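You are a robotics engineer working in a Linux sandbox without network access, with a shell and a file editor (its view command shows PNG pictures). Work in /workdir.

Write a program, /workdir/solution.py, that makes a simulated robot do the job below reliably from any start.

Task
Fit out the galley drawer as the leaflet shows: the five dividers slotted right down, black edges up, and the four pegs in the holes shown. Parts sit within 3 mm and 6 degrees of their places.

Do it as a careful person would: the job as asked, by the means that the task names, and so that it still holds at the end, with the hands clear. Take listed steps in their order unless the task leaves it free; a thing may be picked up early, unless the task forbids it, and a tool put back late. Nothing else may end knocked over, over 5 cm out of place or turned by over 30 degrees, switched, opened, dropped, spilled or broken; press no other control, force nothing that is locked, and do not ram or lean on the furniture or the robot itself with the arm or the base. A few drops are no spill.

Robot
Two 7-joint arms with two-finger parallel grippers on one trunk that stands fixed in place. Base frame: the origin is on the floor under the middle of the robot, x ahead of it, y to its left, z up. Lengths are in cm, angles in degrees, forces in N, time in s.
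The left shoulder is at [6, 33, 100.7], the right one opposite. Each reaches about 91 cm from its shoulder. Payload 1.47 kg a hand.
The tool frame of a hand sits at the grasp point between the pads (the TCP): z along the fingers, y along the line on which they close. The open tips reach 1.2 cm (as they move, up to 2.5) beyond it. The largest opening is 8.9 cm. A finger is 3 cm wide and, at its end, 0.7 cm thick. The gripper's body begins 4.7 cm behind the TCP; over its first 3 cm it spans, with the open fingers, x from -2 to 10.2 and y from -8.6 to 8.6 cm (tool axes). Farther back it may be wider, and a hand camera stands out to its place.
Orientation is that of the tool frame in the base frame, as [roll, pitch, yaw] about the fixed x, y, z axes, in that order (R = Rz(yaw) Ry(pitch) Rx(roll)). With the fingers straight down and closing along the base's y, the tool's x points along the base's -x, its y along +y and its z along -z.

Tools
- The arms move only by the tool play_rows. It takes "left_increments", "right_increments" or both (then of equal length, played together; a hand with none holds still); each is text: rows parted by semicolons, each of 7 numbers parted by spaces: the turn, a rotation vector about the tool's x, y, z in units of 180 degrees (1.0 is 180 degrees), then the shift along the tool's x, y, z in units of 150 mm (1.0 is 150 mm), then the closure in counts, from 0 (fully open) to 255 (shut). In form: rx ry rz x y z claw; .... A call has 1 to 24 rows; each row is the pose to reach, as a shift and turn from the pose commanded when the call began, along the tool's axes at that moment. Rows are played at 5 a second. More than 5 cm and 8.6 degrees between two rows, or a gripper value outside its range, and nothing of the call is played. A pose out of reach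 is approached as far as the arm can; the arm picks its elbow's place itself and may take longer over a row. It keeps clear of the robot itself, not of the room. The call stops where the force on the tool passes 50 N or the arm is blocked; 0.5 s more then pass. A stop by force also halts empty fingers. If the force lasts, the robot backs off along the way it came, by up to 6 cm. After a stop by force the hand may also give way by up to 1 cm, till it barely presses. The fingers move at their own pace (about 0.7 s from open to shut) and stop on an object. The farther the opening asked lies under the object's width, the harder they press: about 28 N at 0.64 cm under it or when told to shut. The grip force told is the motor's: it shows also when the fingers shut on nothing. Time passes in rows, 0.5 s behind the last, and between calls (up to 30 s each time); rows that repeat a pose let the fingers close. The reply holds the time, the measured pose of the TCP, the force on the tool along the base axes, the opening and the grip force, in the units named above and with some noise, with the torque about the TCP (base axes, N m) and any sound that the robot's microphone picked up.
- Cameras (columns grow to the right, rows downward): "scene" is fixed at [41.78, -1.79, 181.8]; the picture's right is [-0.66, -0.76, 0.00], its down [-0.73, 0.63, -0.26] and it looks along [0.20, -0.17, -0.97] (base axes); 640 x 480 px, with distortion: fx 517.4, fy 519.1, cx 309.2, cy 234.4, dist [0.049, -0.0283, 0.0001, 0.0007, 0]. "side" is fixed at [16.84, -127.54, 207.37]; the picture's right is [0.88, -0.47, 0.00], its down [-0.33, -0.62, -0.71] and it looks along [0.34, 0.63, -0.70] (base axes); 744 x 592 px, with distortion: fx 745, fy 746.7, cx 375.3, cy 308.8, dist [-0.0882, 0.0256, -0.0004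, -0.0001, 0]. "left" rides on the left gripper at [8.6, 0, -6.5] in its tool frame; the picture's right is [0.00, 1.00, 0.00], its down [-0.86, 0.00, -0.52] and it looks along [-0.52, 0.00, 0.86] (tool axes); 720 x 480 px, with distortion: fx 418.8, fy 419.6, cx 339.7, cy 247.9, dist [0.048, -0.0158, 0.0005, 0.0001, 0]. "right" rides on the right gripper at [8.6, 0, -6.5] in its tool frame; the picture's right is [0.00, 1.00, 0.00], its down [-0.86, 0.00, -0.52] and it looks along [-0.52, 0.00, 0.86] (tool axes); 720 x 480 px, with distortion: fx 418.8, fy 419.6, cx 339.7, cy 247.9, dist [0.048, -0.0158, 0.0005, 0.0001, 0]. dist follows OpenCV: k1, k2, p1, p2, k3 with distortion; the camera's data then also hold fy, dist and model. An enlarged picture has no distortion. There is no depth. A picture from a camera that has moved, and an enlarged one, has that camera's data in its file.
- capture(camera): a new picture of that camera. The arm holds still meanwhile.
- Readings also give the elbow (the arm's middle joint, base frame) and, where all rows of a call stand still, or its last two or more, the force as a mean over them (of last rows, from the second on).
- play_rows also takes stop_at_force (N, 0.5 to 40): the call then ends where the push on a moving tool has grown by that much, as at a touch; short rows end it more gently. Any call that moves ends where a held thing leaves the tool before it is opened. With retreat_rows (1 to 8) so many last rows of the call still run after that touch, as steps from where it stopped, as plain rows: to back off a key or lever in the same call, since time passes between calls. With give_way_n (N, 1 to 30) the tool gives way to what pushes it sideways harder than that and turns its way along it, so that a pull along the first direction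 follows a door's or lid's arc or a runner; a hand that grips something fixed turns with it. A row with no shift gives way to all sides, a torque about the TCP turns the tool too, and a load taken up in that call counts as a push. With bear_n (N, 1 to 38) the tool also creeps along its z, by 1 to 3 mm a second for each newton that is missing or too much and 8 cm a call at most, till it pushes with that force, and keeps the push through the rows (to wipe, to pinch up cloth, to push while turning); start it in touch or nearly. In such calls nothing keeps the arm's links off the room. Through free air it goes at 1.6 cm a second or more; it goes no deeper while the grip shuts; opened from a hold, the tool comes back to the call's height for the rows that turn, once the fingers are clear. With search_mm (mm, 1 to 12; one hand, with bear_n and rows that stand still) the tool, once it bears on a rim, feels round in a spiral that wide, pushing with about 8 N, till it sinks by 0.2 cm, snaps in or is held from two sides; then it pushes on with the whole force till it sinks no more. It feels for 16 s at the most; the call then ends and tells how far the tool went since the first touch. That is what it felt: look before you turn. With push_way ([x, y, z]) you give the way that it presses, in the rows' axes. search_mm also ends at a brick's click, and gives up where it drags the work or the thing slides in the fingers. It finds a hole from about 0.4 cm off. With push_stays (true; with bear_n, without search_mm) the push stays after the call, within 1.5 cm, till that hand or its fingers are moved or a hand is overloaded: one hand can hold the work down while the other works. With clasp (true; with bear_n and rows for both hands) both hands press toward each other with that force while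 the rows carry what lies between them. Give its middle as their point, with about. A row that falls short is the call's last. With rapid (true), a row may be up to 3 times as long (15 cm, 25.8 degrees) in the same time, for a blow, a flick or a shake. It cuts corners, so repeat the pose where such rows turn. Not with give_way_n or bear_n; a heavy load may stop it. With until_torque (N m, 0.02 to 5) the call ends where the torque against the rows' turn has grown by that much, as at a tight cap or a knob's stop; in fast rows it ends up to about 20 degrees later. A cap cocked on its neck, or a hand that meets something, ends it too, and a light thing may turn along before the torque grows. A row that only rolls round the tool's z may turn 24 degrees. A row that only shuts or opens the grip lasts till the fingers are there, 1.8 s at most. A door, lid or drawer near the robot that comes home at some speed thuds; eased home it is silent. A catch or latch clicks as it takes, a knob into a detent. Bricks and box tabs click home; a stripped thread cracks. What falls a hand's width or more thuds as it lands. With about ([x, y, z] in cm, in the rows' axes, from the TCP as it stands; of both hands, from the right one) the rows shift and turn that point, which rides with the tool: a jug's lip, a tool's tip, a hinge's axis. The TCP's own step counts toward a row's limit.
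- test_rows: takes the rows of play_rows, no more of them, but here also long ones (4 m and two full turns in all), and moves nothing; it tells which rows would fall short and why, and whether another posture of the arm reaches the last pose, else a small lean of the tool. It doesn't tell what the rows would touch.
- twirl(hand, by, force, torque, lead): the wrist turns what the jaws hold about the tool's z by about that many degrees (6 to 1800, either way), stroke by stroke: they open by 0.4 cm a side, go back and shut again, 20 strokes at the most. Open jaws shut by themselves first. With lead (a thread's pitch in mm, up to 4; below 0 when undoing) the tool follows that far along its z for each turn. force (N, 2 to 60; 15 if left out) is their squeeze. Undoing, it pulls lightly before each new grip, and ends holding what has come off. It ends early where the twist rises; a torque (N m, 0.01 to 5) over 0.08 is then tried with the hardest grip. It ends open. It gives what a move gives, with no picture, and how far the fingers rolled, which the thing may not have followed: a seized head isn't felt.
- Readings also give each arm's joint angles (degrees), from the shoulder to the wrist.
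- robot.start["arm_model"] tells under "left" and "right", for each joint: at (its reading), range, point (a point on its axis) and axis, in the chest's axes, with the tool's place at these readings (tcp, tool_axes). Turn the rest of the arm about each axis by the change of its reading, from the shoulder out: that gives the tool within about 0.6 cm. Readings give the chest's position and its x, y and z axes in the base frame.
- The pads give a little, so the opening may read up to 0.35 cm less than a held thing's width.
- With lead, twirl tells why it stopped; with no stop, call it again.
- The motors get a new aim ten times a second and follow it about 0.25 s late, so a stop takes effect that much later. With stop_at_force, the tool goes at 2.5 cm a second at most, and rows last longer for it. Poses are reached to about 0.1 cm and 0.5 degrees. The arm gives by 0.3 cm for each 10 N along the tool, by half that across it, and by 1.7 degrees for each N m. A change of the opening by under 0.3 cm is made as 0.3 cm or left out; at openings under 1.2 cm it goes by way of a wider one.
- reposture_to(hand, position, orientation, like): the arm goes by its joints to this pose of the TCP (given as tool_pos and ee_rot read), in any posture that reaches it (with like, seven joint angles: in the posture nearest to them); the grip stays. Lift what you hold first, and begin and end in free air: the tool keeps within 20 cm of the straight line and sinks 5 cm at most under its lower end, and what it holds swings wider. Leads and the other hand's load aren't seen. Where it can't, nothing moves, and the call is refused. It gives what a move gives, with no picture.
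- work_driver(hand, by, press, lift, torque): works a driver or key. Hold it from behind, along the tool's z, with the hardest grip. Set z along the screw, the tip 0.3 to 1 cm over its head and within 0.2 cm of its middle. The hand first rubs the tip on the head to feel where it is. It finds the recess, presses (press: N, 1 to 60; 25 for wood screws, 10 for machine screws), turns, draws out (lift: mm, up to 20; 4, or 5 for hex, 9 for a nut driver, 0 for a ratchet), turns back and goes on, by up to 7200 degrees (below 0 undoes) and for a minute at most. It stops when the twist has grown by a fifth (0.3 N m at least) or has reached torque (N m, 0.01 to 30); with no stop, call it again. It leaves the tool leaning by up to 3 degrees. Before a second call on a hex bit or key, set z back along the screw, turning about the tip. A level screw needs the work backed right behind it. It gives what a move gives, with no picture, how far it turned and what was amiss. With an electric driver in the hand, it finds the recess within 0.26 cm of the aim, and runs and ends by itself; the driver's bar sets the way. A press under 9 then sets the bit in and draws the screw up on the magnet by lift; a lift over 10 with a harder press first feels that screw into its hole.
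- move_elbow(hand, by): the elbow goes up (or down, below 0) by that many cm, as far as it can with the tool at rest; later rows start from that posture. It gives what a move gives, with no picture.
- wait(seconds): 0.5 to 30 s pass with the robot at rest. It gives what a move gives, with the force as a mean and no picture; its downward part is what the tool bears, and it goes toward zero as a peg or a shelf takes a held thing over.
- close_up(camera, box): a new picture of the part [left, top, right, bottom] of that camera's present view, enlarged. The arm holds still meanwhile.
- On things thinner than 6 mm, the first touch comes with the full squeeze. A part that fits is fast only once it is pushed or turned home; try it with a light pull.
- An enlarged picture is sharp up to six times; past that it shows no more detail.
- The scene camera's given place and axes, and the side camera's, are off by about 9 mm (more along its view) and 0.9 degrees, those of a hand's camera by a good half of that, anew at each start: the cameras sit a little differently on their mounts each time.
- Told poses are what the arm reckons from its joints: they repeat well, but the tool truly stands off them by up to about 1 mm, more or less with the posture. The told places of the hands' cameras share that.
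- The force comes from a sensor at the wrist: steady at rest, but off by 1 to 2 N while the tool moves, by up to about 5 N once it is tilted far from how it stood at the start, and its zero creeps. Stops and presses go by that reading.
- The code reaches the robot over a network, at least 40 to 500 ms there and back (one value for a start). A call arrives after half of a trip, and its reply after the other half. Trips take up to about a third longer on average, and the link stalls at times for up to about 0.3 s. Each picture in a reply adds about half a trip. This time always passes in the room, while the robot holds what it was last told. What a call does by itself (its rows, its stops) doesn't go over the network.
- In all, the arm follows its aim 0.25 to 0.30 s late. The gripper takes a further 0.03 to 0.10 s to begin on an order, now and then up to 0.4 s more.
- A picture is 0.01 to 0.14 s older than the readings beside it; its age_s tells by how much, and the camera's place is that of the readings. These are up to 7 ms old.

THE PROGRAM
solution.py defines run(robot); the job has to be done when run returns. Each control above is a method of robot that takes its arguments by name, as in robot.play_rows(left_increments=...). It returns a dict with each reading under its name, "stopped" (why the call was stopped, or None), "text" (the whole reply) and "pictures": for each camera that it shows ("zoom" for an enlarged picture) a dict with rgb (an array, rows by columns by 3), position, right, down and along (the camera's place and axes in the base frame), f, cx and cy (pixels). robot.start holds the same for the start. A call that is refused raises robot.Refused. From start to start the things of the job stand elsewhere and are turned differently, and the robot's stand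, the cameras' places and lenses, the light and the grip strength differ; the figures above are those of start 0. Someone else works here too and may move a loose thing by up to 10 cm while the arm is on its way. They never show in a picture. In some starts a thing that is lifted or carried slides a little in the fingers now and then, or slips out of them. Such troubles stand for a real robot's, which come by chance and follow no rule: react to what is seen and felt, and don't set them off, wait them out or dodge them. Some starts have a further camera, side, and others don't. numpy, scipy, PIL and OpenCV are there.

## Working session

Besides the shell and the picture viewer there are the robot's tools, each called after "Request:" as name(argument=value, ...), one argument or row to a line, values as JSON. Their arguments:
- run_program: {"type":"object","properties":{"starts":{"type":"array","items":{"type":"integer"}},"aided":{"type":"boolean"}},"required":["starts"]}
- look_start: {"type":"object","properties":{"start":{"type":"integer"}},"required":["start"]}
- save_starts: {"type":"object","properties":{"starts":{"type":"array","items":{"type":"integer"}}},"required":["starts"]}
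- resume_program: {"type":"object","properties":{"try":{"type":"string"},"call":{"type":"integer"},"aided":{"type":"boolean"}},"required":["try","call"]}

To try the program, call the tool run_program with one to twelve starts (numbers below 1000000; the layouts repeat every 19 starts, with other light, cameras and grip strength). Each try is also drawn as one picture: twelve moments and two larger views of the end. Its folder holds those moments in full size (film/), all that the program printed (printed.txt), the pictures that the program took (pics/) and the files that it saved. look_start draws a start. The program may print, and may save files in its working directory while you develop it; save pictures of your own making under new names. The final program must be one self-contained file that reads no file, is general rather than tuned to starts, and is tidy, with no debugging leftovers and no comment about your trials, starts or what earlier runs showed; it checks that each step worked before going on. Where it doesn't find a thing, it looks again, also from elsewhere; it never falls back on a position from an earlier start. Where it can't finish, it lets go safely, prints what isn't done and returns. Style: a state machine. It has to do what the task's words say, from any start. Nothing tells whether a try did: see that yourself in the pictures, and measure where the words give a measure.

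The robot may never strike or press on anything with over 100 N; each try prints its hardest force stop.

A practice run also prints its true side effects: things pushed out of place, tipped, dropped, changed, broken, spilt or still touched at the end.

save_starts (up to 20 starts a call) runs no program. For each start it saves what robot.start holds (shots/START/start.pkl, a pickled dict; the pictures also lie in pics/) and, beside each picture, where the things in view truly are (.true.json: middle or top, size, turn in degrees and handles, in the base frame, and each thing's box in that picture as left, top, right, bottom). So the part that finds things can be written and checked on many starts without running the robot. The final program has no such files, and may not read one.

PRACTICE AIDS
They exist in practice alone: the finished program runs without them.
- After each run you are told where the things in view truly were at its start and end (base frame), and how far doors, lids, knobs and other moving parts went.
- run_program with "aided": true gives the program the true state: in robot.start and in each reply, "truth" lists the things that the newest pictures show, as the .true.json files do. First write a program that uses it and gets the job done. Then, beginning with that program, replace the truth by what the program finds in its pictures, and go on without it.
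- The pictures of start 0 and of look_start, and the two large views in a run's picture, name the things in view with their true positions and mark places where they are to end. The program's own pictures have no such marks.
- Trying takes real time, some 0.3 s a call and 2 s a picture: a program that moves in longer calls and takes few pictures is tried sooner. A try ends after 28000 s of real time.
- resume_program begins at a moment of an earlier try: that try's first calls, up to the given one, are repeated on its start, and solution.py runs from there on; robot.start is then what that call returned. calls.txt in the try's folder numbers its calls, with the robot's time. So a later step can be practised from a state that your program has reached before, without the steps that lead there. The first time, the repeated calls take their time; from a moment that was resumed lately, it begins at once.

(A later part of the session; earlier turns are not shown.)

```bash
cd /workdir && cat mod/40_vision.py
```

```text
# --------------------------------------------------------------------------------------- vision

class Camera:
    """What is known of the error in a camera's told pose, as a twist in its own frame."""

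    def __init__(self, name):
        self.name = name
        self.offset = np.zeros(6)
        self.tolerance = np.repeat((0.5, 0.5) if name in HANDS else (0.9, 0.8), 3)
        self.wobble = np.repeat((0.05, 0.08) if name in HANDS else (0.01, 0.01), 3)
        self.spread = np.diag(self.tolerance ** 2)


class View:
    """One picture, with the boxes of the robot as it stood."""

    STEPS = {"red": 0.12, "blue": 0.1, "warm": 0.05, "rust": 0.08}

    def __init__(self, camera, picture, robot_shape):
        self.camera, self.robot_shape = camera, robot_shape
        axes = np.column_stack([picture[key] for key in ("right", "down", "along")])
        self.told = pose(Rotation.from_matrix(axes).as_matrix(), picture["position"])
        self.slip = np.zeros(6)
        self.focal = np.array([picture["f"], picture.get("fy", picture["f"])])
        self.centre = np.array([picture["cx"], picture["cy"]]) - 0.5
        self.distortion = picture.get("dist", np.zeros(5))
        rgb = picture["rgb"].astype(np.float32)
        self.size = np.array(rgb.shape[1::-1])
        red, green, blue = np.moveaxis(np.log(cv2.GaussianBlur(rgb, (0, 0), 0.7) + 10), 2, 0)
        self.channels = {"red": rgb[..., 0] / 255, "blue": rgb[..., 2] / 255,
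                         "light": np.log(rgb.mean(2) + 10), "warm": (red - blue) / 3,
                         "orange": red - green, "rust": (rgb[..., 0] - 1.2 * rgb[..., 1]) / 128}

    @property
    def frame(self):
        return self.told @ twist(self.camera.offset + self.slip)

    def project(self, points):
        """Pixels of points in the base frame; those behind the camera fall far outside."""
        local = apply(inverse(self.frame), points)
        x, y = np.moveaxis(local[..., :2] / np.maximum(local[..., 2:], 1e-3), -1, 0)
        k1, k2, p1, p2, k3 = self.distortion
        r = np.minimum(x * x + y * y, 1.5)
        gain = 1 + r * (k1 + r * (k2 + r * k3))
        bent = [x * gain + 2 * p1 * x * y + p2 * (r + 2 * x * x),
                y * gain + 2 * p2 * x * y + p1 * (r + 2 * y * y)]
        return np.where(local[..., 2:] > 1, np.stack(bent, -1) * self.focal + self.centre, -1e4)

    def shows(self, points, scenery):
        pixels = self.project(points)
        inside = ((pixels > 4) & (pixels < self.size - 5)).all(-1)
        return inside & ~(scenery + self.robot_shape).hide(self.frame[:3, 3], points)

    def values(self, channel, pixels):
        return map_coordinates(self.channels[channel], [pixels[..., 1], pixels[..., 0]],
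                               order=1, mode="nearest")

    def visible_edges(self, thing, scenery):
        samples = thing.edges(apply(inverse(thing.pose), self.frame[:3, 3]))
        edges = Edges(*map(np.array, zip(*samples)))
        shown = self.shows(apply(thing.pose, edges.point), scenery)
        return Edges(*(field[shown] for field in edges))

    def support(self, edges, poses, width):
        """For each pose of a thing, a soft count of its edge samples that lie on a step."""
        sight = apply(inverse(poses[0]), self.frame[:3, 3]) - edges.point
        across = unit(np.cross(sight, edges.along))
        across *= (np.sign(dot(across, edges.rise))
                   * np.maximum(width, 1.2 * length(sight, axis=1) / self.focal[0]))[:, None]
        total = np.zeros(len(poses))
        for channel in set(edges.channel):
            i = edges.channel == channel
            high, low = (self.values(channel, self.project(apply(poses, edges.point[i] + way)))
                         for way in (across[i], -across[i]))
            total += np.tanh((high - low) / self.STEPS[channel]).sum(1)
        return total

    def find_edges(self, thing, scenery, reach):
        """Searches across each visible edge sample, `reach` cm to both sides, for its step."""
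        local, along, rise, channels = self.visible_edges(thing, scenery)
        points = apply(thing.pose, local)
        pixels = self.project(points)
        along = unit(self.project(apply(thing.pose, local + 0.01 * along)) - pixels)
        across = along[:, ::-1] * (-1, 1)
        rising = self.project(apply(thing.pose, local + 0.01 * rise)) - pixels
        across *= np.sign(dot(across, rising))[:, None]
        scale = self.focal[0] / apply(inverse(self.frame), points)[:, 2]
        radius = np.maximum(reach * scale, 1.5)
        ticks = np.arange(-24, 25) * np.maximum(radius / 20, 0.4)[:, None]
        profiles = np.zeros(ticks.shape)
        for channel, aside in product(set(channels), (-1, 0, 1)):
            i = channels == channel
            spots = (pixels[i] + aside * along[i])[:, None] + ticks[i, :, None] * across[i, None]
            profiles[i] += self.values(channel, spots) / 3
        slope = gaussian_filter1d(profiles, 2, axis=1, order=1)
        peaks = (slope[:, 1:-1] >= slope[:, :-2]) & (slope[:, 1:-1] > slope[:, 2:])
        worth = peaks * slope[:, 1:-1] * np.exp(-0.5 * (ticks[:, 1:-1] / radius[:, None]) ** 2)
        rows, best = np.arange(len(points)), worth.argmax(1) + 1
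        before, top, after = (slope[rows, best + k] for k in (-1, 0, 1))
        fraction = 0.5 * (before - after) / np.minimum(before - 2 * top + after, -1e-9)
        miss = ticks[rows, best] + np.clip(fraction, -1, 1) * ticks[:, 25]
        found = (worth[rows, best - 1] > 0.002) & (top > 0.004)
        return Sighting(self, thing, len(points), local[found],
                        (pixels + miss[:, None] * across)[found], across[found],
                        np.hypot(0.35, 0.012 * scale[found]), radius[found])


class Sighting(namedtuple("Sighting", "view thing expected points pixels across noise radius")):
    """The edge points of one thing that were found in one view."""

    def errors(self):
        pixels = self.view.project(apply(self.thing.pose, self.points))
        return dot(pixels - self.pixels, self.across)

    def agreeing(self):
        return int((abs(self.errors()) < 2 * self.noise).sum())

    def slopes(self, pivot):
        """How the errors change with a twist of the camera, and with one of the thing."""
        points, frame = apply(self.thing.pose, self.points), self.view.frame
        seen = apply(inverse(frame), points)
        pull = self.across * self.view.focal
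        pull = np.c_[pull, -dot(pull, seen[:, :2]) / seen[:, 2]] / seen[:, 2:]
        push = pull @ frame[:3, :3].T @ pivot[:3, :3]
        return (-np.c_[pull, np.radians(np.cross(seen, pull))],
                np.c_[push, np.radians(np.cross(apply(inverse(pivot), points), push))])


def fit(views, freedoms, others=(), reach=0.8, calibrate=False):
    """Moves the things in `freedoms` till their edges agree with the views.

    `others` only hide edges. With `calibrate` the cameras' offsets are solved for as well.
    Returns for each thing the share of its visible edge samples that agree, and their count.
    """
    things = list(freedoms)
    cameras = list({view.camera.name: view.camera for view in views}.values()) * calibrate
    block = {key: slice(6 * k, 6 * k + 6) for k, key in enumerate(things + views + cameras)}
    starts = {thing: thing.pose for thing in things}
    state, prior = np.zeros(6 * len(block)), np.zeros((6 * len(block),) * 2)
    for thing, (_, tolerance) in freedoms.items():
        prior[block[thing], block[thing]] = np.diag(tolerance ** -2.0)
    for view in views:
        spread = np.diag(view.camera.wobble ** 2) + view.camera.spread * (not calibrate)
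        state[block[view]], prior[block[view], block[view]] = view.slip, inverse(spread)
    for camera in cameras:
        state[block[camera]] = camera.offset
        prior[block[camera], block[camera]] = np.diag(camera.tolerance ** -2.0)

    for radius in np.geomspace(reach, 0.06, 5):
        sightings = [view.find_edges(thing, thing.screens([*things, *others]), radius)
                     for view, thing in product(views, things)]
        for softness in (1, 0.6, 0.35, 0.2):
            normal, gradient = prior.copy(), prior @ state
            for seen in sightings:
                errors, slopes = seen.errors(), np.zeros((len(seen.points), len(state)))
                by_camera, slopes[:, block[seen.thing]] = seen.slopes(freedoms[seen.thing][0])
                for key in [seen.view] + [seen.view.camera] * calibrate:
                    slopes[:, block[key]] = by_camera
                limit = np.maximum(softness * seen.radius, seen.noise)
                weighted = slopes.T / seen.noise ** 2 / (1 + (errors / limit) ** 2) ** 2
                normal += weighted @ slopes
                gradient += weighted @ errors
            state = state - np.linalg.solve(normal, gradient)
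            for thing, (pivot, _) in freedoms.items():
                thing.pose = pivot @ twist(state[block[thing]]) @ inverse(pivot) @ starts[thing]
            for view in views:
                view.slip = state[block[view]]
            for camera in cameras:
                camera.offset = state[block[camera]]
    for camera in cameras:
        camera.spread = 4 * inverse(normal)[block[camera], block[camera]]
    agreement = {}
    for thing in things:
        mine = [seen for seen in sightings if seen.thing is thing]
        counts = np.array([(seen.agreeing(), seen.expected) for seen in mine])
        count, expected = counts.sum(0)
        agreement[thing] = Agreement(count / max(expected, 1), count,
                                     (counts[:, 0] > np.maximum(counts[:, 1] / 2, 5)).sum())
    return agreement


class Agreement(namedtuple("Agreement", "share count views")):
    """How many of a thing's visible edge samples lie on edges, and in how many views most do."""

    @property
    def good(self):
        return self.share > 0.55 and self.count >= 12

    @property
    def worth(self):
        return self.count * (2 - 1 / max(self.share, 0.1))


def snap(views, thing, freedom, others=()):
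    """Moves a thing, within its freedom, to where most of its edge samples lie on steps."""
    (pivot, tolerance), random = freedom, np.random.default_rng(0)
    edges = [view.visible_edges(thing, thing.screens(others)) for view in views]
    best = np.zeros((1, 6))
    for count, spread, width in ((1500, 1, 0.3), (400, 0.35, 0.25), (300, 0.12, 0.15)):
        trials = np.r_[best, best[random.integers(len(best), size=count)]
                       + random.normal(size=(count, 6)) * tolerance * spread]
        poses = pivot @ twist(trials) @ inverse(pivot) @ thing.pose
        scores = (sum(view.support(mine, poses, width) for view, mine in zip(views, edges))
                  - ((trials / tolerance) ** 2).sum(1))
        best = trials[np.argsort(-scores)[:10]]
    thing.pose = poses[scores.argmax()]


def measure(views, thing, others=(), reach=0.25):
    """Finds the pose of a thing that stands near where it is supposed to."""
    snap(views, thing, thing.freedom(), others)
    thing.agreement = fit(views, {thing: thing.freedom()}, others, reach)[thing]
    return thing.agreement


class Scan:
    """Looks for patterns all over the table, in views laid onto level planes."""

    CELL = 0.3
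    XS, YS = np.arange(46, 112, CELL), np.arange(-72, 72, CELL)

    def __init__(self, views, table, scenery=Boxes()):
        self.views, self.table, self.planes = views, table, {}
        self.masks = [self.mask(view, scenery + view.robot_shape) for view in views]

    @staticmethod
    def mask(view, boxes):
        """The pixels that none of the boxes covers."""
        mask = np.ones(view.size[::-1], np.uint8)
        for corners in view.project(boxes.corners()):
            if abs(corners).max() < 9000:
                cv2.fillConvexPoly(mask, cv2.convexHull(corners.round().astype(np.int32)), 0)
        return mask

    def cue(self, name, height):
        """How dark, pale or orange each cell is against its surroundings, from 0 to 1."""
        if (name, height) not in self.planes:
            grid = np.stack(np.meshgrid(self.XS, self.YS, [self.table + height], indexing="ij"), -1)
            total, count = 0, 0
            for view, mask in zip(self.views, self.masks):
                pixels = view.project(grid[:, :, 0]).astype(np.float32)
                shown = cv2.remap(mask, pixels, None, cv2.INTER_NEAREST)
                channel = view.channels[{"dark": "light", "pale": "warm", "orange": "orange"}[name]]
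                plane = cv2.remap(channel, pixels, None, cv2.INTER_LINEAR,
                                  borderMode=cv2.BORDER_REPLICATE)
                wood = np.percentile(plane[shown > 0], 70) if shown.any() else 1
                if name == "dark":
                    plane = cv2.morphologyEx(plane, cv2.MORPH_BLACKHAT, np.ones((9, 9))) / 0.9
                elif name == "pale":
                    plane = (wood - plane) / 0.15
                else:
                    plane = cv2.morphologyEx(np.maximum(plane, wood), cv2.MORPH_TOPHAT,
                                             np.ones((15, 15))) / 0.13
                total, count = total + np.clip(plane, 0, 1) * shown, count + shown
            self.planes[name, height] = (total / np.maximum(count, 1)).astype(np.float32)
        return self.planes[name, height]

    def candidates(self, kind, most, least=0.3):
        """The likeliest places for a kind of thing, the best first."""
        shape, border, options = (len(self.XS), len(self.YS)), 90, []
        best, which = np.full(shape, -1, np.float32), np.zeros(shape, int)
        for stance in kind.stances:
            planes = {(cue, z): np.pad(self.cue(cue, z), border)
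                      for _, _, z, cue, _ in stance.marks}
            for turn in spin(Z, stance.turns):
                score = np.zeros(shape, np.float32)
                for x, y, z, cue, weight in stance.marks:
                    i, j = (turn[:2, :2] @ (x, y) / self.CELL).round().astype(int) + border
                    score += weight * planes[cue, z][i:i + shape[0], j:j + shape[1]]
                which[score > best] = len(options)
                best = np.maximum(best, score)
                options.append((pose(turn) @ stance.rest, stance.play))
        best = cv2.GaussianBlur(best, (0, 0), 0.6)
        found = []
        peaks = np.argwhere((best > least) & (best == cv2.dilate(best, np.ones((7, 7)))))
        for i, j in sorted(peaks, key=lambda cell: -best[tuple(cell)]):
            rest, play = options[which[i, j]]
            thing = kind(shifted(rest, (self.XS[i], self.YS[j], self.table)), play)
            if all(length(thing.position - other.position) > 1.5 for other in found):
                found.append(thing)
            if len(found) == most:
                break
        return found


def search(kinds, views, table, known=(), tries=6, reach=0.25):
    """Things of these kinds that the views show, apart from each other; the surest first."""
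    def set_slips(slips):
        for view, slip in zip(views, slips):
            view.slip = slip

    set_slips(np.zeros((len(views), 6)))
    scan, trials = Scan(views, table, joined(known)), []
    for thing in [thing for kind in kinds for thing in scan.candidates(kind, tries)]:
        set_slips(np.zeros((len(views), 6)))
        measure(views, thing, known, reach)
        trials.append((thing, [view.slip for view in views]))
    found = []
    for thing, slips in sorted(trials, key=lambda trial: -trial[0].agreement.worth):
        if thing.agreement.good and thing.boxes().gap(joined(found)) > -0.2:
            if not found:
                set_slips(slips)
            found.append(thing)
    return found


def notch_contrast(comb, views, scenery):
    """How much better the views show the comb's notches than those of one turned end for end."""
    total = 0.0
    spots = np.array([(x + aside, 0, z) for x in Comb.NOTCHES for z in np.arange(-2.2, 0, 0.3)
                      for aside in (0, -0.9, 0.9)])
    for view, sign in product(views, (1, -1)):
        eye = apply(inverse(comb.pose), view.frame[:3, 3])
        if abs(unit(eye)[1]) > 0.3:
            points = apply(comb.pose, spots * (sign, 1, 1) + 0.3 * np.sign(eye[1]) * Y)
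            shown = view.shows(points, scenery).reshape(-1, 3).all(1)
            for channel in ("light", "warm"):
                values = view.values(channel, view.project(points)).reshape(-1, 3)[shown]
                total += sign * abs(values[:, 1:] - values[:, :1]).min(1).sum()
    return total


def read_peg_holes(view, leaflet):
    """The holes that hold pegs in the leaflet's drawing from above, or None if it isn't clear."""
    def warmth(spots, shift):
        x, y = np.moveaxis(np.array(spots, float) * 0.341 + shift, -1, 0)
        points = apply(leaflet.pose @ Leaflet.SHEET, np.stack([0 * x, -13.56 - x, 7.0 + y], -1))
        return view.values("warm", view.project(points))

    holes = np.array(Drawer.HOLES)
    walls = [(-16.6, y) for y in range(-9, 10, 2)] + [(x, 11.4) for x in range(-15, -4)]
    floor = list(product((-15.2, -11.75, -8.25, -4.8), (-9.8, -6, -2, 2, 6, 9.8)))
    shift = max(product(np.arange(-1, 1, 0.04), repeat=2), key=lambda shift: (
        warmth(holes, shift).mean() + warmth(walls, shift).mean() - 2 * warmth(floor, shift).mean()))
    filled = warmth(holes[:, None] + 0.75 * ring(12)[:, :2], shift).mean(1)
    order = np.argsort(-filled)
    if filled[order[3]] - filled[order[4]] < max(0.04, filled[order[4]] - filled[order[-1]]):
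        return None
    return sorted((Drawer.HOLES[k] for k in order[:4]), key=lambda hole: (-hole[1], hole[0]))
```

```bash
cd /workdir && cat mod/50_planner.py
```

```text
# ------------------------------------------------------------------------------------- planning

LIFT = 7.2          # height from which parts go in, and to which they are lifted
PICK_PLAY = 2.0     # how much wider than a part the fingers are when they come for it
SEAT_PLAY = 1.0     # and when they let go of it in the drawer
HANDOVER_COST = 5.0

# The tool's pose in the part's frame, the pose from which it comes in, and the width gripped.
Grasp = namedtuple("Grasp", "tool back width cost")
# A grasp of a part at some place: the part's pose there and the posture at the grasp.
Access = namedtuple("Access", "cost grasp frame joints")
Plan = namedtuple("Plan", "cost part seat hand access")


def cheapest(plans):
    return min(filter(None, plans), key=lambda plan: plan.cost, default=None)


def make_grasp(kind, tool, width, cost):
    """Adds the way in that is clearest of the part; None if the hand does not fit on it."""
    hand = hand_shape(width + PICK_PLAY)
    if hand.gaps(kind.shape, tool[None])[0] < 0.3:
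        return None
    backs = tool @ pose(position=[(0, 0, -7), (4.5, 0, -6), (-4.5, 0, -6)])
    slim = hand_shape(0.0).gaps(kind.shape, backs, enough=2.2)
    return Grasp(tool, backs[slim.argmax()], width, cost)


@cache
def grasps(kind):
    """The ways to hold a kind of thing."""
    found = []

    def add(axes, contact, inset, width, cost):
        tool = pose(axes, contact - (tip_depth(width) - inset) * axes[:, 2])
        found.append(make_grasp(kind, tool, width, cost))

    if kind is Peg:
        for tilt, roll, z in product((0, 20, 35, 50, 65, 80, 100, 120, 140, 160), (0, 180),
                                     (-1.6, -0.6, 0.6, 1.5, 2.4)):
            add(tool_axes(0, tilt, roll), z * Z, 1.1, kind.THICKNESS, 0.1 * abs(z - 1.5))
        # A lying peg leaves room for the fingertips to pass its axis by only a little.
        for tilt, roll, z in product((45, 60, 75, 90, 105, 120, 135), (0, 180), (-1.4, 0.4, 2.1)):
            axes = tool_axes(0, tilt, roll)
            lead = 1.5 * np.sign(np.round(axes[0, 0], 6)) * axes[:, 0]
            corner = np.array([0.68, 0, z + 0.7 * lead[2] * (tilt != 90)])
            add(axes, corner - lead, 0, kind.THICKNESS, 1.5 + abs(tilt - 90) / 30)
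    elif kind is Drawer:
        walls = [(0, (x, -12.15, 5.2), 2.7) for x in range(-13, 14, 2)]
        walls += [(90, (x, y, 5.2), 1.2) for x in (-16.6, 16.6) for y in range(-8, 9, 2)]
        for (heading, contact, width), tilt, roll in product(walls, (-35, -18, 0, 18, 35), (0, 180)):
            add(tool_axes(heading, tilt, roll), contact, 1.2, width, (tilt / 50) ** 2)
    else:
        for tilt, roll, x in product((-70, -58, -45, -32, -18, 0, 18, 32, 45, 58, 70), (0, 180),
                                     np.arange(-8.4, 8.5, 1.2)):
            sine, cosine = abs(np.sin(np.radians(tilt))), np.cos(np.radians(tilt))
            depth = min(2.3, 2.9 - 1.5 * sine)
            inset = min(depth / 2 / cosine, 1.8)
            add(tool_axes(0, tilt, roll), (x, 0, 2.5 - depth + inset * cosine), inset,
                kind.THICKNESS, (x / 5) ** 2 + (tilt / 70) ** 2)
    return [grasp for grasp in found if grasp]


@cache
def seat_tools(seat):
    """Tool poses in the drawer's frame, by turn and grasp, and which of them have room there."""
    options = grasps(seat.kind)
    tools = (seat.frame @ seat.kind.alike)[:, None] @ np.array([grasp.tool for grasp in options])
    around = sum((other.kind.shape.at(other.frame) for other in divider_seats()
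                  if other.kind is not seat.kind and seat.kind is not Cross), Drawer.shape)
    gaps = hand_shape(seat.kind.THICKNESS, SEAT_PLAY).gaps(around, tools.reshape(-1, 4, 4), 1.0)
    return tools, gaps.reshape(tools.shape[:2]) > 0.35


def reach_cost(arm, tools):
    """Low where the hand points away from its shoulder, camera up, with reach to spare."""
    outward = unit((tools[..., :3, 3] - arm.shoulder) * (1, 1, 0))
    camera, fingers = tools[..., :3, 0], tools[..., :3, 2]
    ahead = unit((camera + fingers) * (1, 1, 0))
    slack = arm.slack(tools)
    cost = (0.7 * (1 - dot(ahead, outward)) + 3 * np.maximum(-camera[..., 2], 0)
            + 4 * np.maximum(fingers[..., 2] + 0.3, 0) + 3 / np.maximum(slack + 0.5, 1))
    return np.where(slack > 0.6, cost, np.inf)


class World:
    """All that is known to stand on the table."""

    def __init__(self):
        self.table = 74.0
        self.drawer = self.leaflet = None
        self.boards, self.parts = [], []

    def things(self, *without):
        return [thing for thing in [self.drawer, self.leaflet, *self.boards, *self.parts]
                if thing and thing not in without]

    def obstacles(self, *without):
        shape = Boxes.spanning((47, 140, -100, 100, 0, self.table)) + joined(self.things(*without))
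        if not self.leaflet:
            shape += Boxes.spanning((52, 140, -100, 100, 0, self.table + 9),
                                    (78, 140, -60, 60, 0, self.table + 28))
        return shape

    def put_drawer(self, frame):
        """Notes the drawer's pose, and with it that of the parts in it."""
        self.drawer.pose = frame
        for part in self.parts:
            if part.seat:
                part.pose = self.drawer.pose @ part.seat.frame


class Planner:
    """Chooses grasps, postures and ways that keep clear of everything."""

    def __init__(self, world, hands):
        self.world, self.hands = world, hands

    def other(self, hand):
        return self.hands[OTHER[hand.name]]

    @staticmethod
    def posture(hand, tool, obstacles, near=None):
        for joints in hand.arm.postures(tool, near)[:90:6]:
            if hand.arm.shape(joints).gap(obstacles, 0.5) > 0:
                return joints
        return None

    def rest(self, hand):
        """A posture beside the table, out of the cameras' way."""
        tool = pose(tool_axes(0, 10), (35, 43 * SIDE[hand.name], self.world.table + 27))
        return hand.arm.postures(tool)[0]

    def accesses(self, hand, part, frame, play, options=None, margin=0.3):
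        """The grasps by which a hand can take a part from `frame` or put it there, best first."""
        options = options or grasps(type(part))
        obstacles = self.world.obstacles(part)
        frames = frame @ part.alike
        tools, backs = (frames[:, None] @ np.array([grasp[k] for grasp in options]) for k in (0, 1))
        way = [tools, (2 * tools + backs) / 3, backs, shifted(tools, LIFT / 3 * Z),
               shifted(tools, LIFT * Z)]
        costs = np.max([reach_cost(hand.arm, poses) for poses in way], 0)
        gaps = np.full(costs.shape, 1.5)
        widths = np.array([grasp.width for grasp in options])
        for poses, width in product(way, set(widths)):
            open_ = np.isfinite(costs) & (gaps > margin) & (widths == width)
            gaps[open_] = np.minimum(gaps[open_],
                                     hand_shape(width, play).gaps(obstacles, poses[open_], 1.5))
        costs = np.where(gaps > margin, costs + 0.5 / np.maximum(gaps, 0.1), np.inf)
        found = []
        for n, grasp in enumerate(options):
            for k in np.argsort(costs[:, n])[:min(3, np.isfinite(costs[:, n]).sum())]:
                joints = self.posture(hand, tools[k, n], obstacles)
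                if joints is not None:
                    found.append(Access(costs[k, n] + grasp.cost, grasp, frames[k], joints))
                    break
        return sorted(found, key=lambda access: access.cost)

    def seatings(self, hand, part, seat, options=None, margin=0.3):
        frame = self.world.drawer.pose @ seat.frame
        return self.accesses(hand, part, frame, SEAT_PLAY, options, margin)

    @staticmethod
    def partners(part, mine, theirs):
        """Those of the (cost, grasp) pairs `theirs` that leave room for my grasp, best first."""
        turns = part.alike[::max(1, len(part.alike) // 12)]
        options = [(cost, Grasp(turn @ grasp.tool, turn @ grasp.back, grasp.width, grasp.cost))
                   for (cost, grasp), turn in product(theirs, turns)]
        wrists = np.array([grasp.tool for _, grasp in options]) - mine.tool
        gaps = np.minimum(length(wrists @ (0, 0, -25, 1), axis=1) / 4 - 6.4, 1.5)
        widths = np.array([grasp.width for _, grasp in options])
        for (a, b), width in product(((0, 0), (0, 1), (1, 0)), set(widths)):
            open_ = np.flatnonzero((gaps > 0.4) & (widths == width))
            poses = np.array([options[n][1][b] for n in open_]).reshape(-1, 4, 4)
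            gaps[open_] = np.minimum(gaps[open_], hand_shape(width, PICK_PLAY).gaps(
                hand_shape(mine.width, PICK_PLAY).at(mine[a]), poses, 1.5))
        return sorted(((cost + 0.7 / gap, grasp) for (cost, grasp), gap in zip(options, gaps)
                       if gap > 0.4), key=lambda option: option[0])

    def pickup(self, part, frame, seat, handover=True):
        """The hand and grasp with which a part at `frame` gets to a seat most easily, or None."""
        picks = {name: self.accesses(hand, part, frame, PICK_PLAY)
                 for name, hand in self.hands.items()}
        places = {name: [(access.cost, access.grasp) for access in self.seatings(hand, part, seat)]
                  for name, hand in self.hands.items()}
        plans = [Plan(pick.cost + cost - grasp.cost, part, seat, hand, pick)
                 for name, hand in self.hands.items()
                 for pick, (cost, grasp) in product(picks[name], places[name]) if grasp is pick.grasp]
        for name, hand in self.hands.items():
            theirs = places[OTHER[name]]
            for pick in picks[name] if theirs and handover else ():
                if plans and pick.cost + HANDOVER_COST + theirs[0][0] > cheapest(plans).cost:
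                    break
                plans += [Plan(pick.cost + HANDOVER_COST + cost, part, seat, hand, pick)
                          for cost, _ in self.partners(part, pick.grasp, theirs[:40])[:1]]
        return cheapest(plans)

    def pickup_by_stage(self, peg, seat, spare_seats):
        """A plan that leaves a peg in a spare hole from which the other hand can take it on."""
        plans = []
        for stage in spare_seats:
            first = self.pickup(peg, peg.pose, stage, handover=False)
            second = first and self.pickup(peg, self.world.drawer.pose @ stage.frame, seat, False)
            if second:
                plans.append(first._replace(cost=first.cost + second.cost))
        return cheapest(plans)

    def handy_drawer_poses(self, home, jobs):
        """Poses near `home` that bring the (part, seat) jobs into better reach, the best first."""
        drawer = self.world.drawer
        moves = np.array(list(product((0, -2, -3.5, -5, -6.5, -8), range(-4, 5, 2), range(-14, 15, 7))))
        frames = pose(spin(Z, moves[:, 2]) @ home[:3, :3], home[:3, 3] + moves * (1, 1, 0))
        frames = np.concatenate([drawer.pose[None], frames])
        costs = np.r_[0, 4 + 0.3 * length(moves[:, :2], axis=1) + 0.12 * abs(moves[:, 2])]
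        for part, seat in jobs:
            options = grasps(seat.kind)
            tools, free = seat_tools(seat)
            sources = (part.pose @ part.alike)[:, None] @ np.array([grasp.tool for grasp in options])
            picks, places = [], []
            for hand in self.hands.values():
                picks.append(reach_cost(hand.arm, sources).min(0) + [grasp.cost for grasp in options])
                place = np.full((len(frames),) + free.shape, np.inf)
                place[:, free] = reach_cost(hand.arm, frames[:, None] @ tools[free])
                places.append(place.min(1))
            direct = (np.array(picks)[:, None] + places).min((0, 2))
            passed = HANDOVER_COST + min(np.min(picks), 10) + np.min(places, (0, 2))
            costs += np.minimum(np.minimum(direct, passed), 40)
        return [frames[k] for k in np.argsort(costs) if costs[k] < costs[0]]

    def drawer_move(self, goal):
        """The hand and grasp with which the drawer can be slid to `goal` untouched, or None."""
        drawer, world = self.world.drawer, self.world
        start, motion = drawer.pose, untwist(inverse(drawer.pose) @ goal)
        way = np.array([start @ twist(motion * share) for share in np.linspace(0, 1, 6)])
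        for thing in world.things(drawer, *(part for part in world.parts if part.seat)):
            gaps = drawer.shape.gaps(thing.boxes(), way, 5.0)
            if gaps.min() < min(gaps[0] - 0.2, 4.5 if isinstance(thing, Part) else 0.4):
                return None
        plans = []
        for hand in self.hands.values():
            starts = self.accesses(hand, drawer, start, PICK_PLAY)
            world.put_drawer(goal)
            ends = self.accesses(hand, drawer, goal, PICK_PLAY)
            world.put_drawer(start)
            for first, last in product(starts, ends):
                if first.grasp is last.grasp:
                    # Sliding friction has a line of action; a grip on it need bear no torque.
                    torque = (np.cross(first.grasp.tool[:3, 3], motion[:3])[2]
                              - 14 ** 2 * np.radians(motion[5]))
                    cost = first.cost + last.cost + 0.5 * abs(torque) / (length(motion[:3]) + 1)
                    plans.append(Plan(cost, drawer, None, hand, first))
        return cheapest(plans)

    def meeting(self, giver, part, mine, theirs):
        """Postures in which the giver offers a part and the other hand stands ready, or None."""
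        taker, obstacles = self.other(giver), self.world.obstacles(part)
        axes = tool_axes(*np.array(list(product(range(-180, 180, 20), range(0, 101, 20),
                                                range(-180, 180, 30)))).T)
        spots = np.array(list(product((62, 68), (-8, 0, 8), self.world.table + np.array([17, 23]))))
        frames = pose((axes @ mine.tool[:3, :3].T)[:, None], spots).reshape(-1, 4, 4)
        costs = (reach_cost(giver.arm, frames @ mine.tool) + 0.05 * frames[:, 2, 3]
                 + reach_cost(taker.arm, frames @ theirs.tool))
        frames = frames[np.argsort(costs)[:min(600, np.isfinite(costs).sum())]]
        shape = part.shape
        for grasp, k in product((mine, theirs), (0, 1)):
            shape += hand_shape(grasp.width, PICK_PLAY).at(grasp[k])
        for frame in frames[shape.gaps(obstacles, frames) > 2.5][:40]:
            offer = self.posture(giver, frame @ mine.tool,
                                 obstacles + hand_shape(theirs.width).at(frame @ theirs.back))
            if offer is not None:
                ready = self.posture(taker, frame @ theirs.back, obstacles + giver.arm.shape(offer)
                                     + hand_shape(mine.width).at(frame @ mine.back))
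                if ready is not None and len(taker.arm.postures(frame @ theirs.tool)):
                    return offer, ready
        return None

    def viewpoints(self, hand, points, heading, tilt, distance):
        """Postures from which a hand's camera sees the points about as wished, best first."""
        ways = np.array(list(product(range(-180, 180, 15), range(-20, 61, 10), (0.8, 1, 1.2, 1.45))))
        axes = tool_axes(ways[:, 0], ways[:, 1] + 31) @ CAMERA_MOUNT[:3, :3]
        eyes = np.mean(points, 0) - distance * ways[:, 2:] * axes[:, :, 2]
        tools = pose(axes, eyes) @ inverse(CAMERA_MOUNT)
        costs = (reach_cost(hand.arm, tools) * 0.5 + ((ways[:, 1] - tilt) / 25) ** 2
                 + (((ways[:, 0] - heading + 180) % 360 - 180) / 50) ** 2 + 4 * abs(ways[:, 2] - 1))
        order = np.argsort(costs)[:min(300, np.isfinite(costs).sum())]
        other = self.other(hand)
        obstacles = self.world.obstacles() + other.boxes()
        order = order[hand_shape(hand.opening).gaps(obstacles, tools[order], 4.0) > 3.5]
        screens = joined(self.world.things(other.part)) + other.boxes()
        hidden = [screens.hide(eyes[k], points).mean() for k in order]
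        for k in order[np.argsort(costs[order] + 8 * np.array(hidden))]:
            joints = self.posture(hand, tools[k], obstacles, hand.joints)
            if joints is not None:
                yield joints

    def passable(self, hand, start, end, obstacles):
        """Whether the straight move of the joints is clear, with what the hand holds."""
        steps = np.linspace(start, end, int(abs(end - start).max() / 2.5) + 3)
        tools = hand.arm.tool(steps)
        path = tools[:, :3, 3]
        if (length(path - np.linspace(path[0], path[-1], len(path)), axis=1).max() > 17
                or path[:, 2].min() < path[[0, -1], 2].min() - 4):
            return False
        shape = hand_shape(hand.opening)
        if hand.part:
            shape += hand.part.shape.at(hand.hold)
            carried = (tools @ hand.hold)[:, 0, 3]
            if carried.min() < min(carried[0] - 1, carried[-1] - 1, 58):
                return False
        gaps = shape.gaps(obstacles, tools)
        gone, to_go = (length(path - path[k], axis=1) for k in (0, -1))
        needed = np.minimum(2.0, np.minimum(gaps[0] + 0.1 * gone, gaps[-1] + 0.1 * to_go) - 0.15)
        return (gaps >= needed).all() and all(
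            hand.arm.shape(joints).gap(obstacles, 0.5) > -0.5 for joints in steps[3:-3:4])

    def routes(self, hand, goal):
        """Lists of postures that lead to the goal without touching anything, the plainest first."""
        obstacles = self.world.obstacles(hand.part) + self.other(hand).boxes()
        known = {}

        def clear(a, b):
            key = (*a, *b)
            if key not in known:
                known[key] = self.passable(hand, a, b, obstacles)
            return known[key]

        def detours(joints):
            tool = hand.arm.tool(joints)
            inward = unit((hand.arm.shoulder - tool[:3, 3]) * (1, 1, 0))
            raised = [self.posture(hand, shifted(tool, up * Z + back * inward), obstacles, joints)
                      for up, back in ((5, 1), (11, 5), (18, 10))]
            return [[]] + [[joints] for joints in raised if joints is not None]

        def hub(a, b):
            """A high posture half way."""
            tool = hand.arm.tool((a + b) / 2)
            tool[:3, 3] = (58, tool[1, 3] / 2 + 12 * SIDE[hand.name], self.world.table + 32)
            joints = self.posture(hand, tool, obstacles, (a + b) / 2)
            return [] if joints is None else [joints]

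        if clear(hand.joints, goal):
            yield [goal]
        pairs = sorted(product(enumerate(detours(hand.joints)), enumerate(detours(goal))),
                       key=lambda pair: pair[0][0] + pair[1][0])
        middles = [[], hub(hand.joints, goal)] + [[self.rest(hand)]] * (hand.part is None)
        for middle, ((_, first), (_, last)) in product(middles, pairs):
            route = first + middle + last + [goal]
            if len(route) > 1 and all(map(clear, [hand.joints] + route, route)):
                yield route
```

```bash
cd /workdir && cat mod/60_job.py
```

```text
# ------------------------------------------------------------------------------------------ job

class Job:
    """The state machine. Each state is a method that returns the next state."""

    MOST_SETBACKS = 14

    def __init__(self, robot):
        self.rig, self.world = Rig(robot), World()
        self.hands = self.rig.hands
        self.planner = Planner(self.world, self.hands)
        self.seats, self.spare_seats = divider_seats(), []
        self.calibrated = False
        self.drawer_shift = pose()
        self.plan = None
        self.setbacks = 0

    def run(self):
        state = self.survey
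        while state:
            try:
                state = state()
            except Setback as setback:
                print(f"{state.__name__}: {setback}")
                self.setbacks += 1
                state = self.recover if self.setbacks < self.MOST_SETBACKS else self.finish

    # ---- moving

    def travel(self, hand, *goals):
        """Brings an arm to the first of these postures to which there is a clear way."""
        for goal in goals:
            if abs(goal - hand.joints).max() < 1.5:
                return
            for route in islice(self.planner.routes(hand, goal), 20):
                start = hand.joints
                if all(self.rig.repose(hand, joints) for joints in route):
                    return
                if abs(start - hand.joints).max() > 3:
                    break
        raise Setback(f"no clear way for the {hand.name} arm")

    def travel_to(self, hand, tool, like=None):
        obstacles = self.world.obstacles(hand.part)
        postures = [self.planner.posture(hand, tool, obstacles, near) for near in (like, hand.joints)]
        self.travel(hand, *(joints for joints in postures if joints is not None))

    def park(self, *hands):
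        for hand in hands or self.hands.values():
            self.travel(hand, self.planner.rest(hand))

    def aim(self, hand, points, heading, tilt, distance):
        """Points a hand's camera at something; tells whether that could be done."""
        try:
            self.travel(hand, *islice(self.planner.viewpoints(hand, points, heading, tilt, distance), 3))
        except Setback:
            return False
        self.rig.settle()
        return True

    def withdraw(self, hand, grasp, play):
        """Opens the fingers and draws them back the way they came."""
        hand.part = None
        self.rig.grip(hand, grasp.width + play)
        if not self.rig.slide(hand, hand.tool @ inverse(grasp.tool) @ grasp.back, 0.6, touch=12):
            raise Setback("the hand caught on something as it drew back")

    # ---- looking

    def fixed_views(self, *things):
        points = joined(things).corners().reshape(-1, 3) if things else None
        return [self.rig.look(name, points) for name in self.rig.fixed]

    def heading_to(self, hand, point):
        return angle_about(Z, X, point - hand.arm.shoulder)

    def overview(self, hand, spot, swing=0):
        """A view from high above a spot of the table, if the hand can take one."""
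        spot = np.r_[spot[:2], self.world.table + 3]
        heading = self.heading_to(hand, spot) + swing
        return [self.rig.look(hand.name)] if self.aim(hand, spot[None], heading, 15, 40) else []

    def locate_drawer(self, views):
        """Fits the drawer where it was last; if it has been moved, searches for it."""
        world = self.world
        drawer, last = world.drawer, world.drawer.pose
        if not fit(views, {drawer: drawer.freedom()}, world.things())[drawer].share > 0.7:
            drawer.pose = last
            found = search([Drawer], views, world.table, [world.leaflet])
            if not found:
                raise Setback("the drawer is not to be seen")
            drawer.pose = found[0].pose
        world.put_drawer(drawer.pose)

    # ---- states: finding things

    def survey(self):
        """Finds the drawer and the leaflet roughly."""
        world = self.world
        self.park()
        views = [self.rig.look("scene")]
        for hand in (None, *self.hands.values()):
            if hand:
                views = self.overview(hand, np.array([72, 5 * SIDE[hand.name]]))
                self.park(hand)
            drawers = search([Drawer], views, world.table, reach=1.2)
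            leaflets = search([Leaflet], views, world.table, drawers[:1], 12, 1.5)
            leaflets = [leaflet for leaflet in leaflets if leaflet.pose[0, 0] > 0.3]
            world.drawer = next(iter(drawers), world.drawer)
            world.leaflet = next(iter(leaflets), world.leaflet)
            if world.drawer and world.leaflet:
                return self.calibrate
        raise Setback("the drawer or the leaflet is not to be seen")

    def calibrate(self):
        """Solves for all cameras' errors from views of the drawer from many sides."""
        world, drawer = self.world, self.world.drawer
        points = apply(drawer.pose, list(product((-14, 0, 10), (-7, 7), [3])))
        views = self.fixed_views(drawer)
        for hand in self.hands.values():
            for swing, tilt in ((50, 0), (0, 35), (0, -5), (-55, 30), (-100, 5)):
                if self.aim(hand, points, (swing - 10) * SIDE[hand.name], tilt, 32):
                    views.append(self.rig.look(hand.name))
            self.park(hand)
        views += self.fixed_views(drawer)
        usable = []
        for view in views:
            for seen in search([Drawer], [view], world.table, reach=1.2)[:1]:
                if seen.agreement.share > 0.7:
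                    view.slip = untwist(inverse(view.told) @ drawer.pose @ inverse(seen.pose)
                                        @ view.frame)
                    usable.append(view)
        if any(sum(view.camera.name == name for view in usable) < 3 for name in HANDS):
            raise Setback("too few views show the drawer")
        fit(usable, {drawer: drawer.freedom((2, 2, 0.25, 0.05, 0.05, 5))}, reach=0.3, calibrate=True)
        if any((abs(view.slip) > 4 * view.camera.wobble).any() for view in usable):
            for camera in self.rig.cameras.values():
                camera.__init__(camera.name)
            raise Setback("the views of the drawer do not agree")
        world.table, self.calibrated = drawer.position[2], True
        return self.read_leaflet

    def read_leaflet(self):
        """Reads from the leaflet which holes take the pegs."""
        world, leaflet = self.world, self.world.leaflet
        for source in ("scene", "right", "left"):
            if source == "scene":
                view = self.rig.look("scene", leaflet.boxes().corners()[0])
            else:
                spot = apply(leaflet.pose @ Leaflet.SHEET, [(0, -9, 7)])
                if not self.aim(self.hands[source], spot, 0, 45, 30):
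                    continue
                view = self.rig.look(source)
                self.park()
            for seen in search([Leaflet], [view], world.table, [world.drawer], reach=1.5)[:1]:
                leaflet.pose = seen.pose
            if fit([view], {leaflet: leaflet.freedom()}, [world.drawer])[leaflet].good:
                holes = read_peg_holes(view, leaflet)
                if holes:
                    self.seats += [Seat(Peg, *hole) for hole in holes]
                    self.spare_seats = [Seat(Peg, *hole) for hole in Drawer.HOLES
                                        if hole not in holes and hole[0] > -13 and hole[1] <= 0]
                    return self.find_parts
        raise Setback("the leaflet cannot be read")

    def find_parts(self):
        """Finds all parts that are not in their seats, looking from further spots while any lacks."""
        world = self.world
        self.park()
        views = self.fixed_views()
        self.locate_drawer(views)
        world.parts = [part for part in world.parts if part.seat]
        seated, boards = list(world.parts), []
        wanted = {kind: count - sum(type(part) is kind for part in seated)
                  for kind, count in ((Cross, 3), (Comb, 2), (Peg, 4))}
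        for round_, spots in enumerate(([(70, 30, 0), (68, -28, 40), (72, -42, -30)],
                                        [(85, -25, 0), (60, -52, 0), (72, 0, 0), (70, 52, 0)])):
            for x, y, swing in spots:
                hand = self.hands["left" if y > 0 else "right"]
                self.park(self.planner.other(hand))
                views += self.overview(hand, np.array([x, y + world.drawer.position[1] / 2]), swing)
            world.parts = list(seated)
            for kinds in ((Cross, Comb), (Peg,)):
                known = world.things(*world.boards)
                found = [part for part in search(kinds, views, world.table, known, 12)
                         if part.agreement.views > 1]
                for kind in kinds:
                    world.parts += [part for part in found if type(part) is kind][:wanted[kind]]
            if len(world.parts) == 9:
                break
        for part in world.parts:
            if type(part) is Comb and not part.seat:
                if notch_contrast(part, views, joined(world.things(part))) < 0:
                    part.pose = part.pose @ pose(spin(Z, 180))
        self.note_boards()
        return self.choose

    def note_boards(self):
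        """Works out from the dividers that stand in them where the boards are."""
        world = self.world
        for kind, count, aside, size in ((Cross, 3, 0, (12.5, 7.5)), (Comb, 2, -3, (11.5, 8))):
            group = [part for part in world.parts if type(part) is kind and not part.seat]
            if len(group) == count:
                middle = np.mean([part.position for part in group], 0)
                axes = spin(Z, angle_about(Z, X, group[0].pose[:3, 0]))
                board = Board(pose(axes, np.r_[middle[:2], world.table] + aside * axes[:, 1]), *size)
                board.kind = kind
                world.boards = [old for old in world.boards if old.kind is not kind] + [board]

    # ---- states: deciding

    def open_seats(self):
        return [seat for seat in self.seats if all(part.seat is not seat for part in self.world.parts)]

    def loose(self, kind):
        return [part for part in self.world.parts if type(part) is kind and part.seat not in self.seats]

    def choose(self):
        """Plans the next part, in the leaflet's order; first brings the drawer into reach."""
        seats = self.open_seats()
        if not seats:
            return self.put_drawer_back
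        jobs = [job for kind in (Cross, Comb, Peg)
                for job in zip(self.loose(kind), (seat for seat in seats if seat.kind is kind))]
        home = self.world.drawer.pose @ inverse(self.drawer_shift)
        for goal in self.planner.handy_drawer_poses(home, jobs):
            if self.plan_drawer_move(goal):
                return self.move_drawer
        parts = self.loose(seats[0].kind)
        for seat in (seat for seat in seats if seat.kind is seats[0].kind):
            self.plan = cheapest(self.planner.pickup(part, part.pose, seat) for part in parts)
            if not self.plan and seat.kind is Peg:
                self.plan = cheapest(self.planner.pickup_by_stage(part, seat, self.spare_seats)
                                     for part in parts if not part.seat)
            if self.plan:
                return self.pick
        raise Setback(f"no {seats[0].kind.name} can be brought to its place")

    def plan_drawer_move(self, goal):
        self.plan, self.drawer_goal = self.planner.drawer_move(goal), goal
        return self.plan is not None

    # ---- states: handling

    def approach(self):
        """Brings the planned hand, open, to where it comes in from, and takes views there."""
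        hand, (_, grasp, frame, joints) = self.plan.hand, self.plan.access
        self.park(self.planner.other(hand))
        self.rig.grip(hand, grasp.width + PICK_PLAY)
        self.travel_to(hand, frame @ grasp.back, joints)
        self.rig.settle()
        return [self.rig.look(hand.name)] + self.fixed_views(self.plan.part)

    def close_on(self, hand, thing, frame, grasp):
        """Comes in along the fingers and shuts them; checks that the thing is between them."""
        self.rig.slide(hand, frame @ grasp.back)
        back = hand.tool
        if self.rig.slide(hand, frame @ grasp.tool, 0.4, touch=8):
            self.rig.grip(hand, 0)
            if abs(hand.opening - grasp.width) < 0.35:
                return
            self.rig.grip(hand, grasp.width + PICK_PLAY)
        self.rig.slide(hand, back, 0.6)
        raise Setback(f"the {hand.name} hand did not get hold of the {thing.name}")

    def move_drawer(self):
        """Takes the drawer by a wall and slides it."""
        hand, grasp, drawer = self.plan.hand, self.plan.access.grasp, self.world.drawer
        planned = drawer.pose
        self.locate_drawer(self.approach())
        start = drawer.pose
        if length(start[:3, 3] - planned[:3, 3]) > 1:
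            return self.find_parts
        self.close_on(hand, drawer, start, grasp)
        self.rig.slide(hand, self.drawer_goal @ inverse(start) @ hand.tool, 0.3, touch=30)
        self.world.put_drawer(hand.tool @ inverse(grasp.tool))
        self.withdraw(hand, grasp, PICK_PLAY)
        self.park(hand)
        drawer.pose = pose(spin(Z, angle_about(Z, X, drawer.pose[:3, 0])),
                           np.r_[drawer.position[:2], self.world.table])
        self.locate_drawer(self.fixed_views(drawer))
        self.drawer_shift = self.drawer_shift @ inverse(start) @ drawer.pose
        if length(drawer.position - self.drawer_goal[:3, 3]) > 2:
            raise Setback("the drawer did not follow")
        return self.choose

    def pick(self):
        """Measures the part from close by, grips it and lifts it."""
        hand, part, (_, grasp, frame, _) = self.plan.hand, self.plan.part, self.plan.access
        views = self.approach()
        part.pose = frame
        if not measure(views, part, self.world.things()).good:
            raise Setback(f"the {part.name} is not where it was")
        self.close_on(hand, part, part.pose, grasp)
        part.seat = None
        part.pose = hand.tool @ inverse(grasp.tool)
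        hand.take(part)
        self.grasp = grasp
        self.rig.slide(hand, shifted(hand.tool, LIFT * Z), 0.5, touch=15)
        return self.carry

    def check_hold(self, hand):
        if hand.opening < 0.5 * self.grasp.width:
            name, hand.part = hand.part.name, None
            raise Setback(f"the {name} has slipped from the fingers")

    @property
    def holder(self):
        return next((hand for hand in self.hands.values() if hand.part), None)

    def present_grasp(self):
        """The grasp as the part now sits in the fingers."""
        tool = inverse(self.holder.hold)
        return self.grasp._replace(tool=tool, back=tool @ inverse(self.grasp.tool) @ self.grasp.back)

    def carry(self):
        """Brings the held part over its seat, or has it handed over if this grasp won't do."""
        hand, seat = self.holder, self.plan.seat
        self.check_hold(hand)
        ways = self.planner.seatings(hand, hand.part, seat, [self.present_grasp()], 0.1)
        if not ways:
            return self.hand_over
        self.park(self.planner.other(hand))
        self.travel_to(hand, shifted(ways[0].frame @ ways[0].grasp.tool, LIFT * Z), ways[0].joints)
        self.check_hold(hand)
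        self.seat_turn = inverse(self.world.drawer.pose) @ ways[0].frame
        return self.insert

    def measure_held(self, hand, views, *others):
        """Fits the held part, and the other things with it, to the views."""
        part = hand.part
        pad = hand.tool @ pose(position=1.3 * Z)
        freedoms = {thing: thing.freedom() for thing in others}
        freedoms[part] = pad, np.array([1.2, 0.05, 0.8, 0.3, 10, 0.3])
        snap(views, part, freedoms[part], self.world.things())
        agreement = fit(views, freedoms, self.world.things(), 0.25)
        if not agreement[part].good:
            part.pose = hand.tool @ hand.hold
            raise Setback(f"the {part.name} is not seen in the fingers")
        hand.take(part)
        return agreement

    def hand_over(self):
        """Passes the held part to the other hand in the air."""
        giver, planner = self.holder, self.planner
        taker, part, mine = planner.other(giver), giver.part, self.present_grasp()
        places = [(access.cost, access.grasp)
                  for access in planner.seatings(taker, part, self.plan.seat)]
        for _, theirs in planner.partners(part, mine, places)[:8]:
            postures = planner.meeting(giver, part, mine, theirs)
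            if postures:
                break
        else:
            raise Setback(f"there is no way to pass the {part.name} over")
        self.park(taker)
        self.rig.grip(taker, theirs.width + PICK_PLAY)
        self.travel(giver, postures[0])
        self.check_hold(giver)
        self.travel(taker, postures[1])
        self.rig.settle()
        self.measure_held(giver, [self.rig.look(name) for name in HANDS] + self.fixed_views(part))
        self.close_on(taker, part, part.pose, theirs)
        mine, self.grasp = self.present_grasp(), theirs
        part.pose = taker.tool @ inverse(theirs.tool)
        taker.take(part)
        self.withdraw(giver, mine, PICK_PLAY)
        self.park(giver)
        return self.carry

    def seat_views(self, hand, part):
        self.rig.settle()
        names = [hand.name] + [OTHER[hand.name]] * self.helped
        return [self.rig.look(name) for name in names] + self.fixed_views(self.world.drawer, part)

    def align(self, hand, height):
        """Measures part and drawer in the same views, and brings the part true over its seat."""
        drawer, part = self.world.drawer, hand.part
        for _ in range(4):
            self.check_hold(hand)
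            views, last = self.seat_views(hand, part), drawer.pose
            self.locate_drawer(views)
            if length(drawer.position - last[:3, 3]) > 1:
                return False
            self.measure_held(hand, views, drawer)
            self.world.put_drawer(drawer.pose)
            goal = shifted(drawer.pose @ self.seat_turn, height * Z)
            if type(part) is Peg:
                goal[:3, :3] = frame_along(goal[:3, 2], part.pose[:3, 0])
            feet = part.shape.corners()[-1, ::2]
            miss = apply(goal, feet) - apply(part.pose, feet)
            if not self.rig.slide(hand, goal @ inverse(hand.hold), 0.4, touch=8):
                raise Setback(f"the {part.name} touched something over the drawer")
            if abs(miss[:, :2]).max() < 0.15 and np.ptp(miss[:, 2]) < 0.3:
                break
        return True

    def insert(self):
        """Lowers the part into its seat and lets go."""
        hand, seat = self.holder, self.plan.seat
        part, helper = hand.part, self.planner.other(hand)
        goal = self.world.drawer.pose @ self.seat_turn
        natural = spin(Z, self.heading_to(helper, goal[:3, 3])) @ X
        across = hand.tool[:3, 1] * np.sign(dot(hand.tool[:3, 1], natural))
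        points = apply(shifted(goal, (part.ENTRY + 1) * Z), part.shape.corners().reshape(-1, 3))
        self.helped = self.aim(helper, points, angle_about(Z, X, across + natural), 35, 30)
        if not self.align(hand, part.ENTRY + 1):
            return self.carry
        for attempt in range(4):
            start = hand.tool
            self.rig.slide(hand, shifted(start, -(part.ENTRY + 1.1) * Z), 0.2, touch=12)
            if hand.opening > 0.3 and part.position[2] - goal[2, 3] > 0.2:
                self.rig.feel_down(hand, 12)
            self.check_hold(hand)
            if part.position[2] - goal[2, 3] < 0.2:
                break
            self.rig.slide(hand, start, 0.5)
            if not self.align(hand, part.ENTRY + 1):
                return self.carry
        else:
            raise Setback(f"the {part.name} does not go down")
        grasp = self.present_grasp()
        part.seat = seat
        self.world.put_drawer(self.world.drawer.pose)
        self.withdraw(hand, grasp, SEAT_PLAY)
        views = self.seat_views(hand, part)
        self.locate_drawer(views)
        if not self.sits_well(part, views):
            raise Setback(f"the {part.name} is not in its place")
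        self.park(helper, hand)
        return self.choose

    def sits_well(self, part, views):
        """Measures a part that should be in its seat."""
        drawer = self.world.drawer
        agreement = fit(views, {drawer: drawer.freedom(), part: part.freedom((0.2, 0.2, 0.3, 1, 1, 0.5))},
                        self.world.things(), 0.2)[part]
        goal = drawer.pose @ part.seat.frame
        axis = 2 if type(part) is Peg else 0
        good = (agreement.good and length(part.position - goal[:3, 3]) < 0.25
                and angle_between(part.pose[:3, axis], goal[:3, axis]) < (5 if axis else 1.5))
        if not good:
            part.seat = None
        self.world.put_drawer(drawer.pose)
        return good

    def put_drawer_back(self):
        """Undoes most of the drawer's shift, if it was large."""
        shift = untwist(self.drawer_shift)
        if length(shift[:3]) > 3 or abs(shift[5]) > 15:
            for share in (0.85, 0.7, 1.0):
                if self.plan_drawer_move(self.world.drawer.pose @ inverse(twist(shift * share))):
                    return self.move_drawer
        return self.finish

    def recover(self):
        for hand in self.hands.values():
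            if hand.tool[0, 3] > 45 and hand.tool[2, 3] < self.world.table + 12:
                self.rig.slide(hand, shifted(hand.tool, 6 * Z), 0.5, touch=10)
        if self.holder:
            return self.carry
        if not self.calibrated:
            return self.survey
        return self.find_parts if self.spare_seats else self.read_leaflet

    def finish(self):
        try:
            self.park()
        except Setback as setback:
            print(setback)
        for seat in self.open_seats():
            print(f"Not done: {seat}")
        return None


def run(robot):
    Job(robot).run()
```

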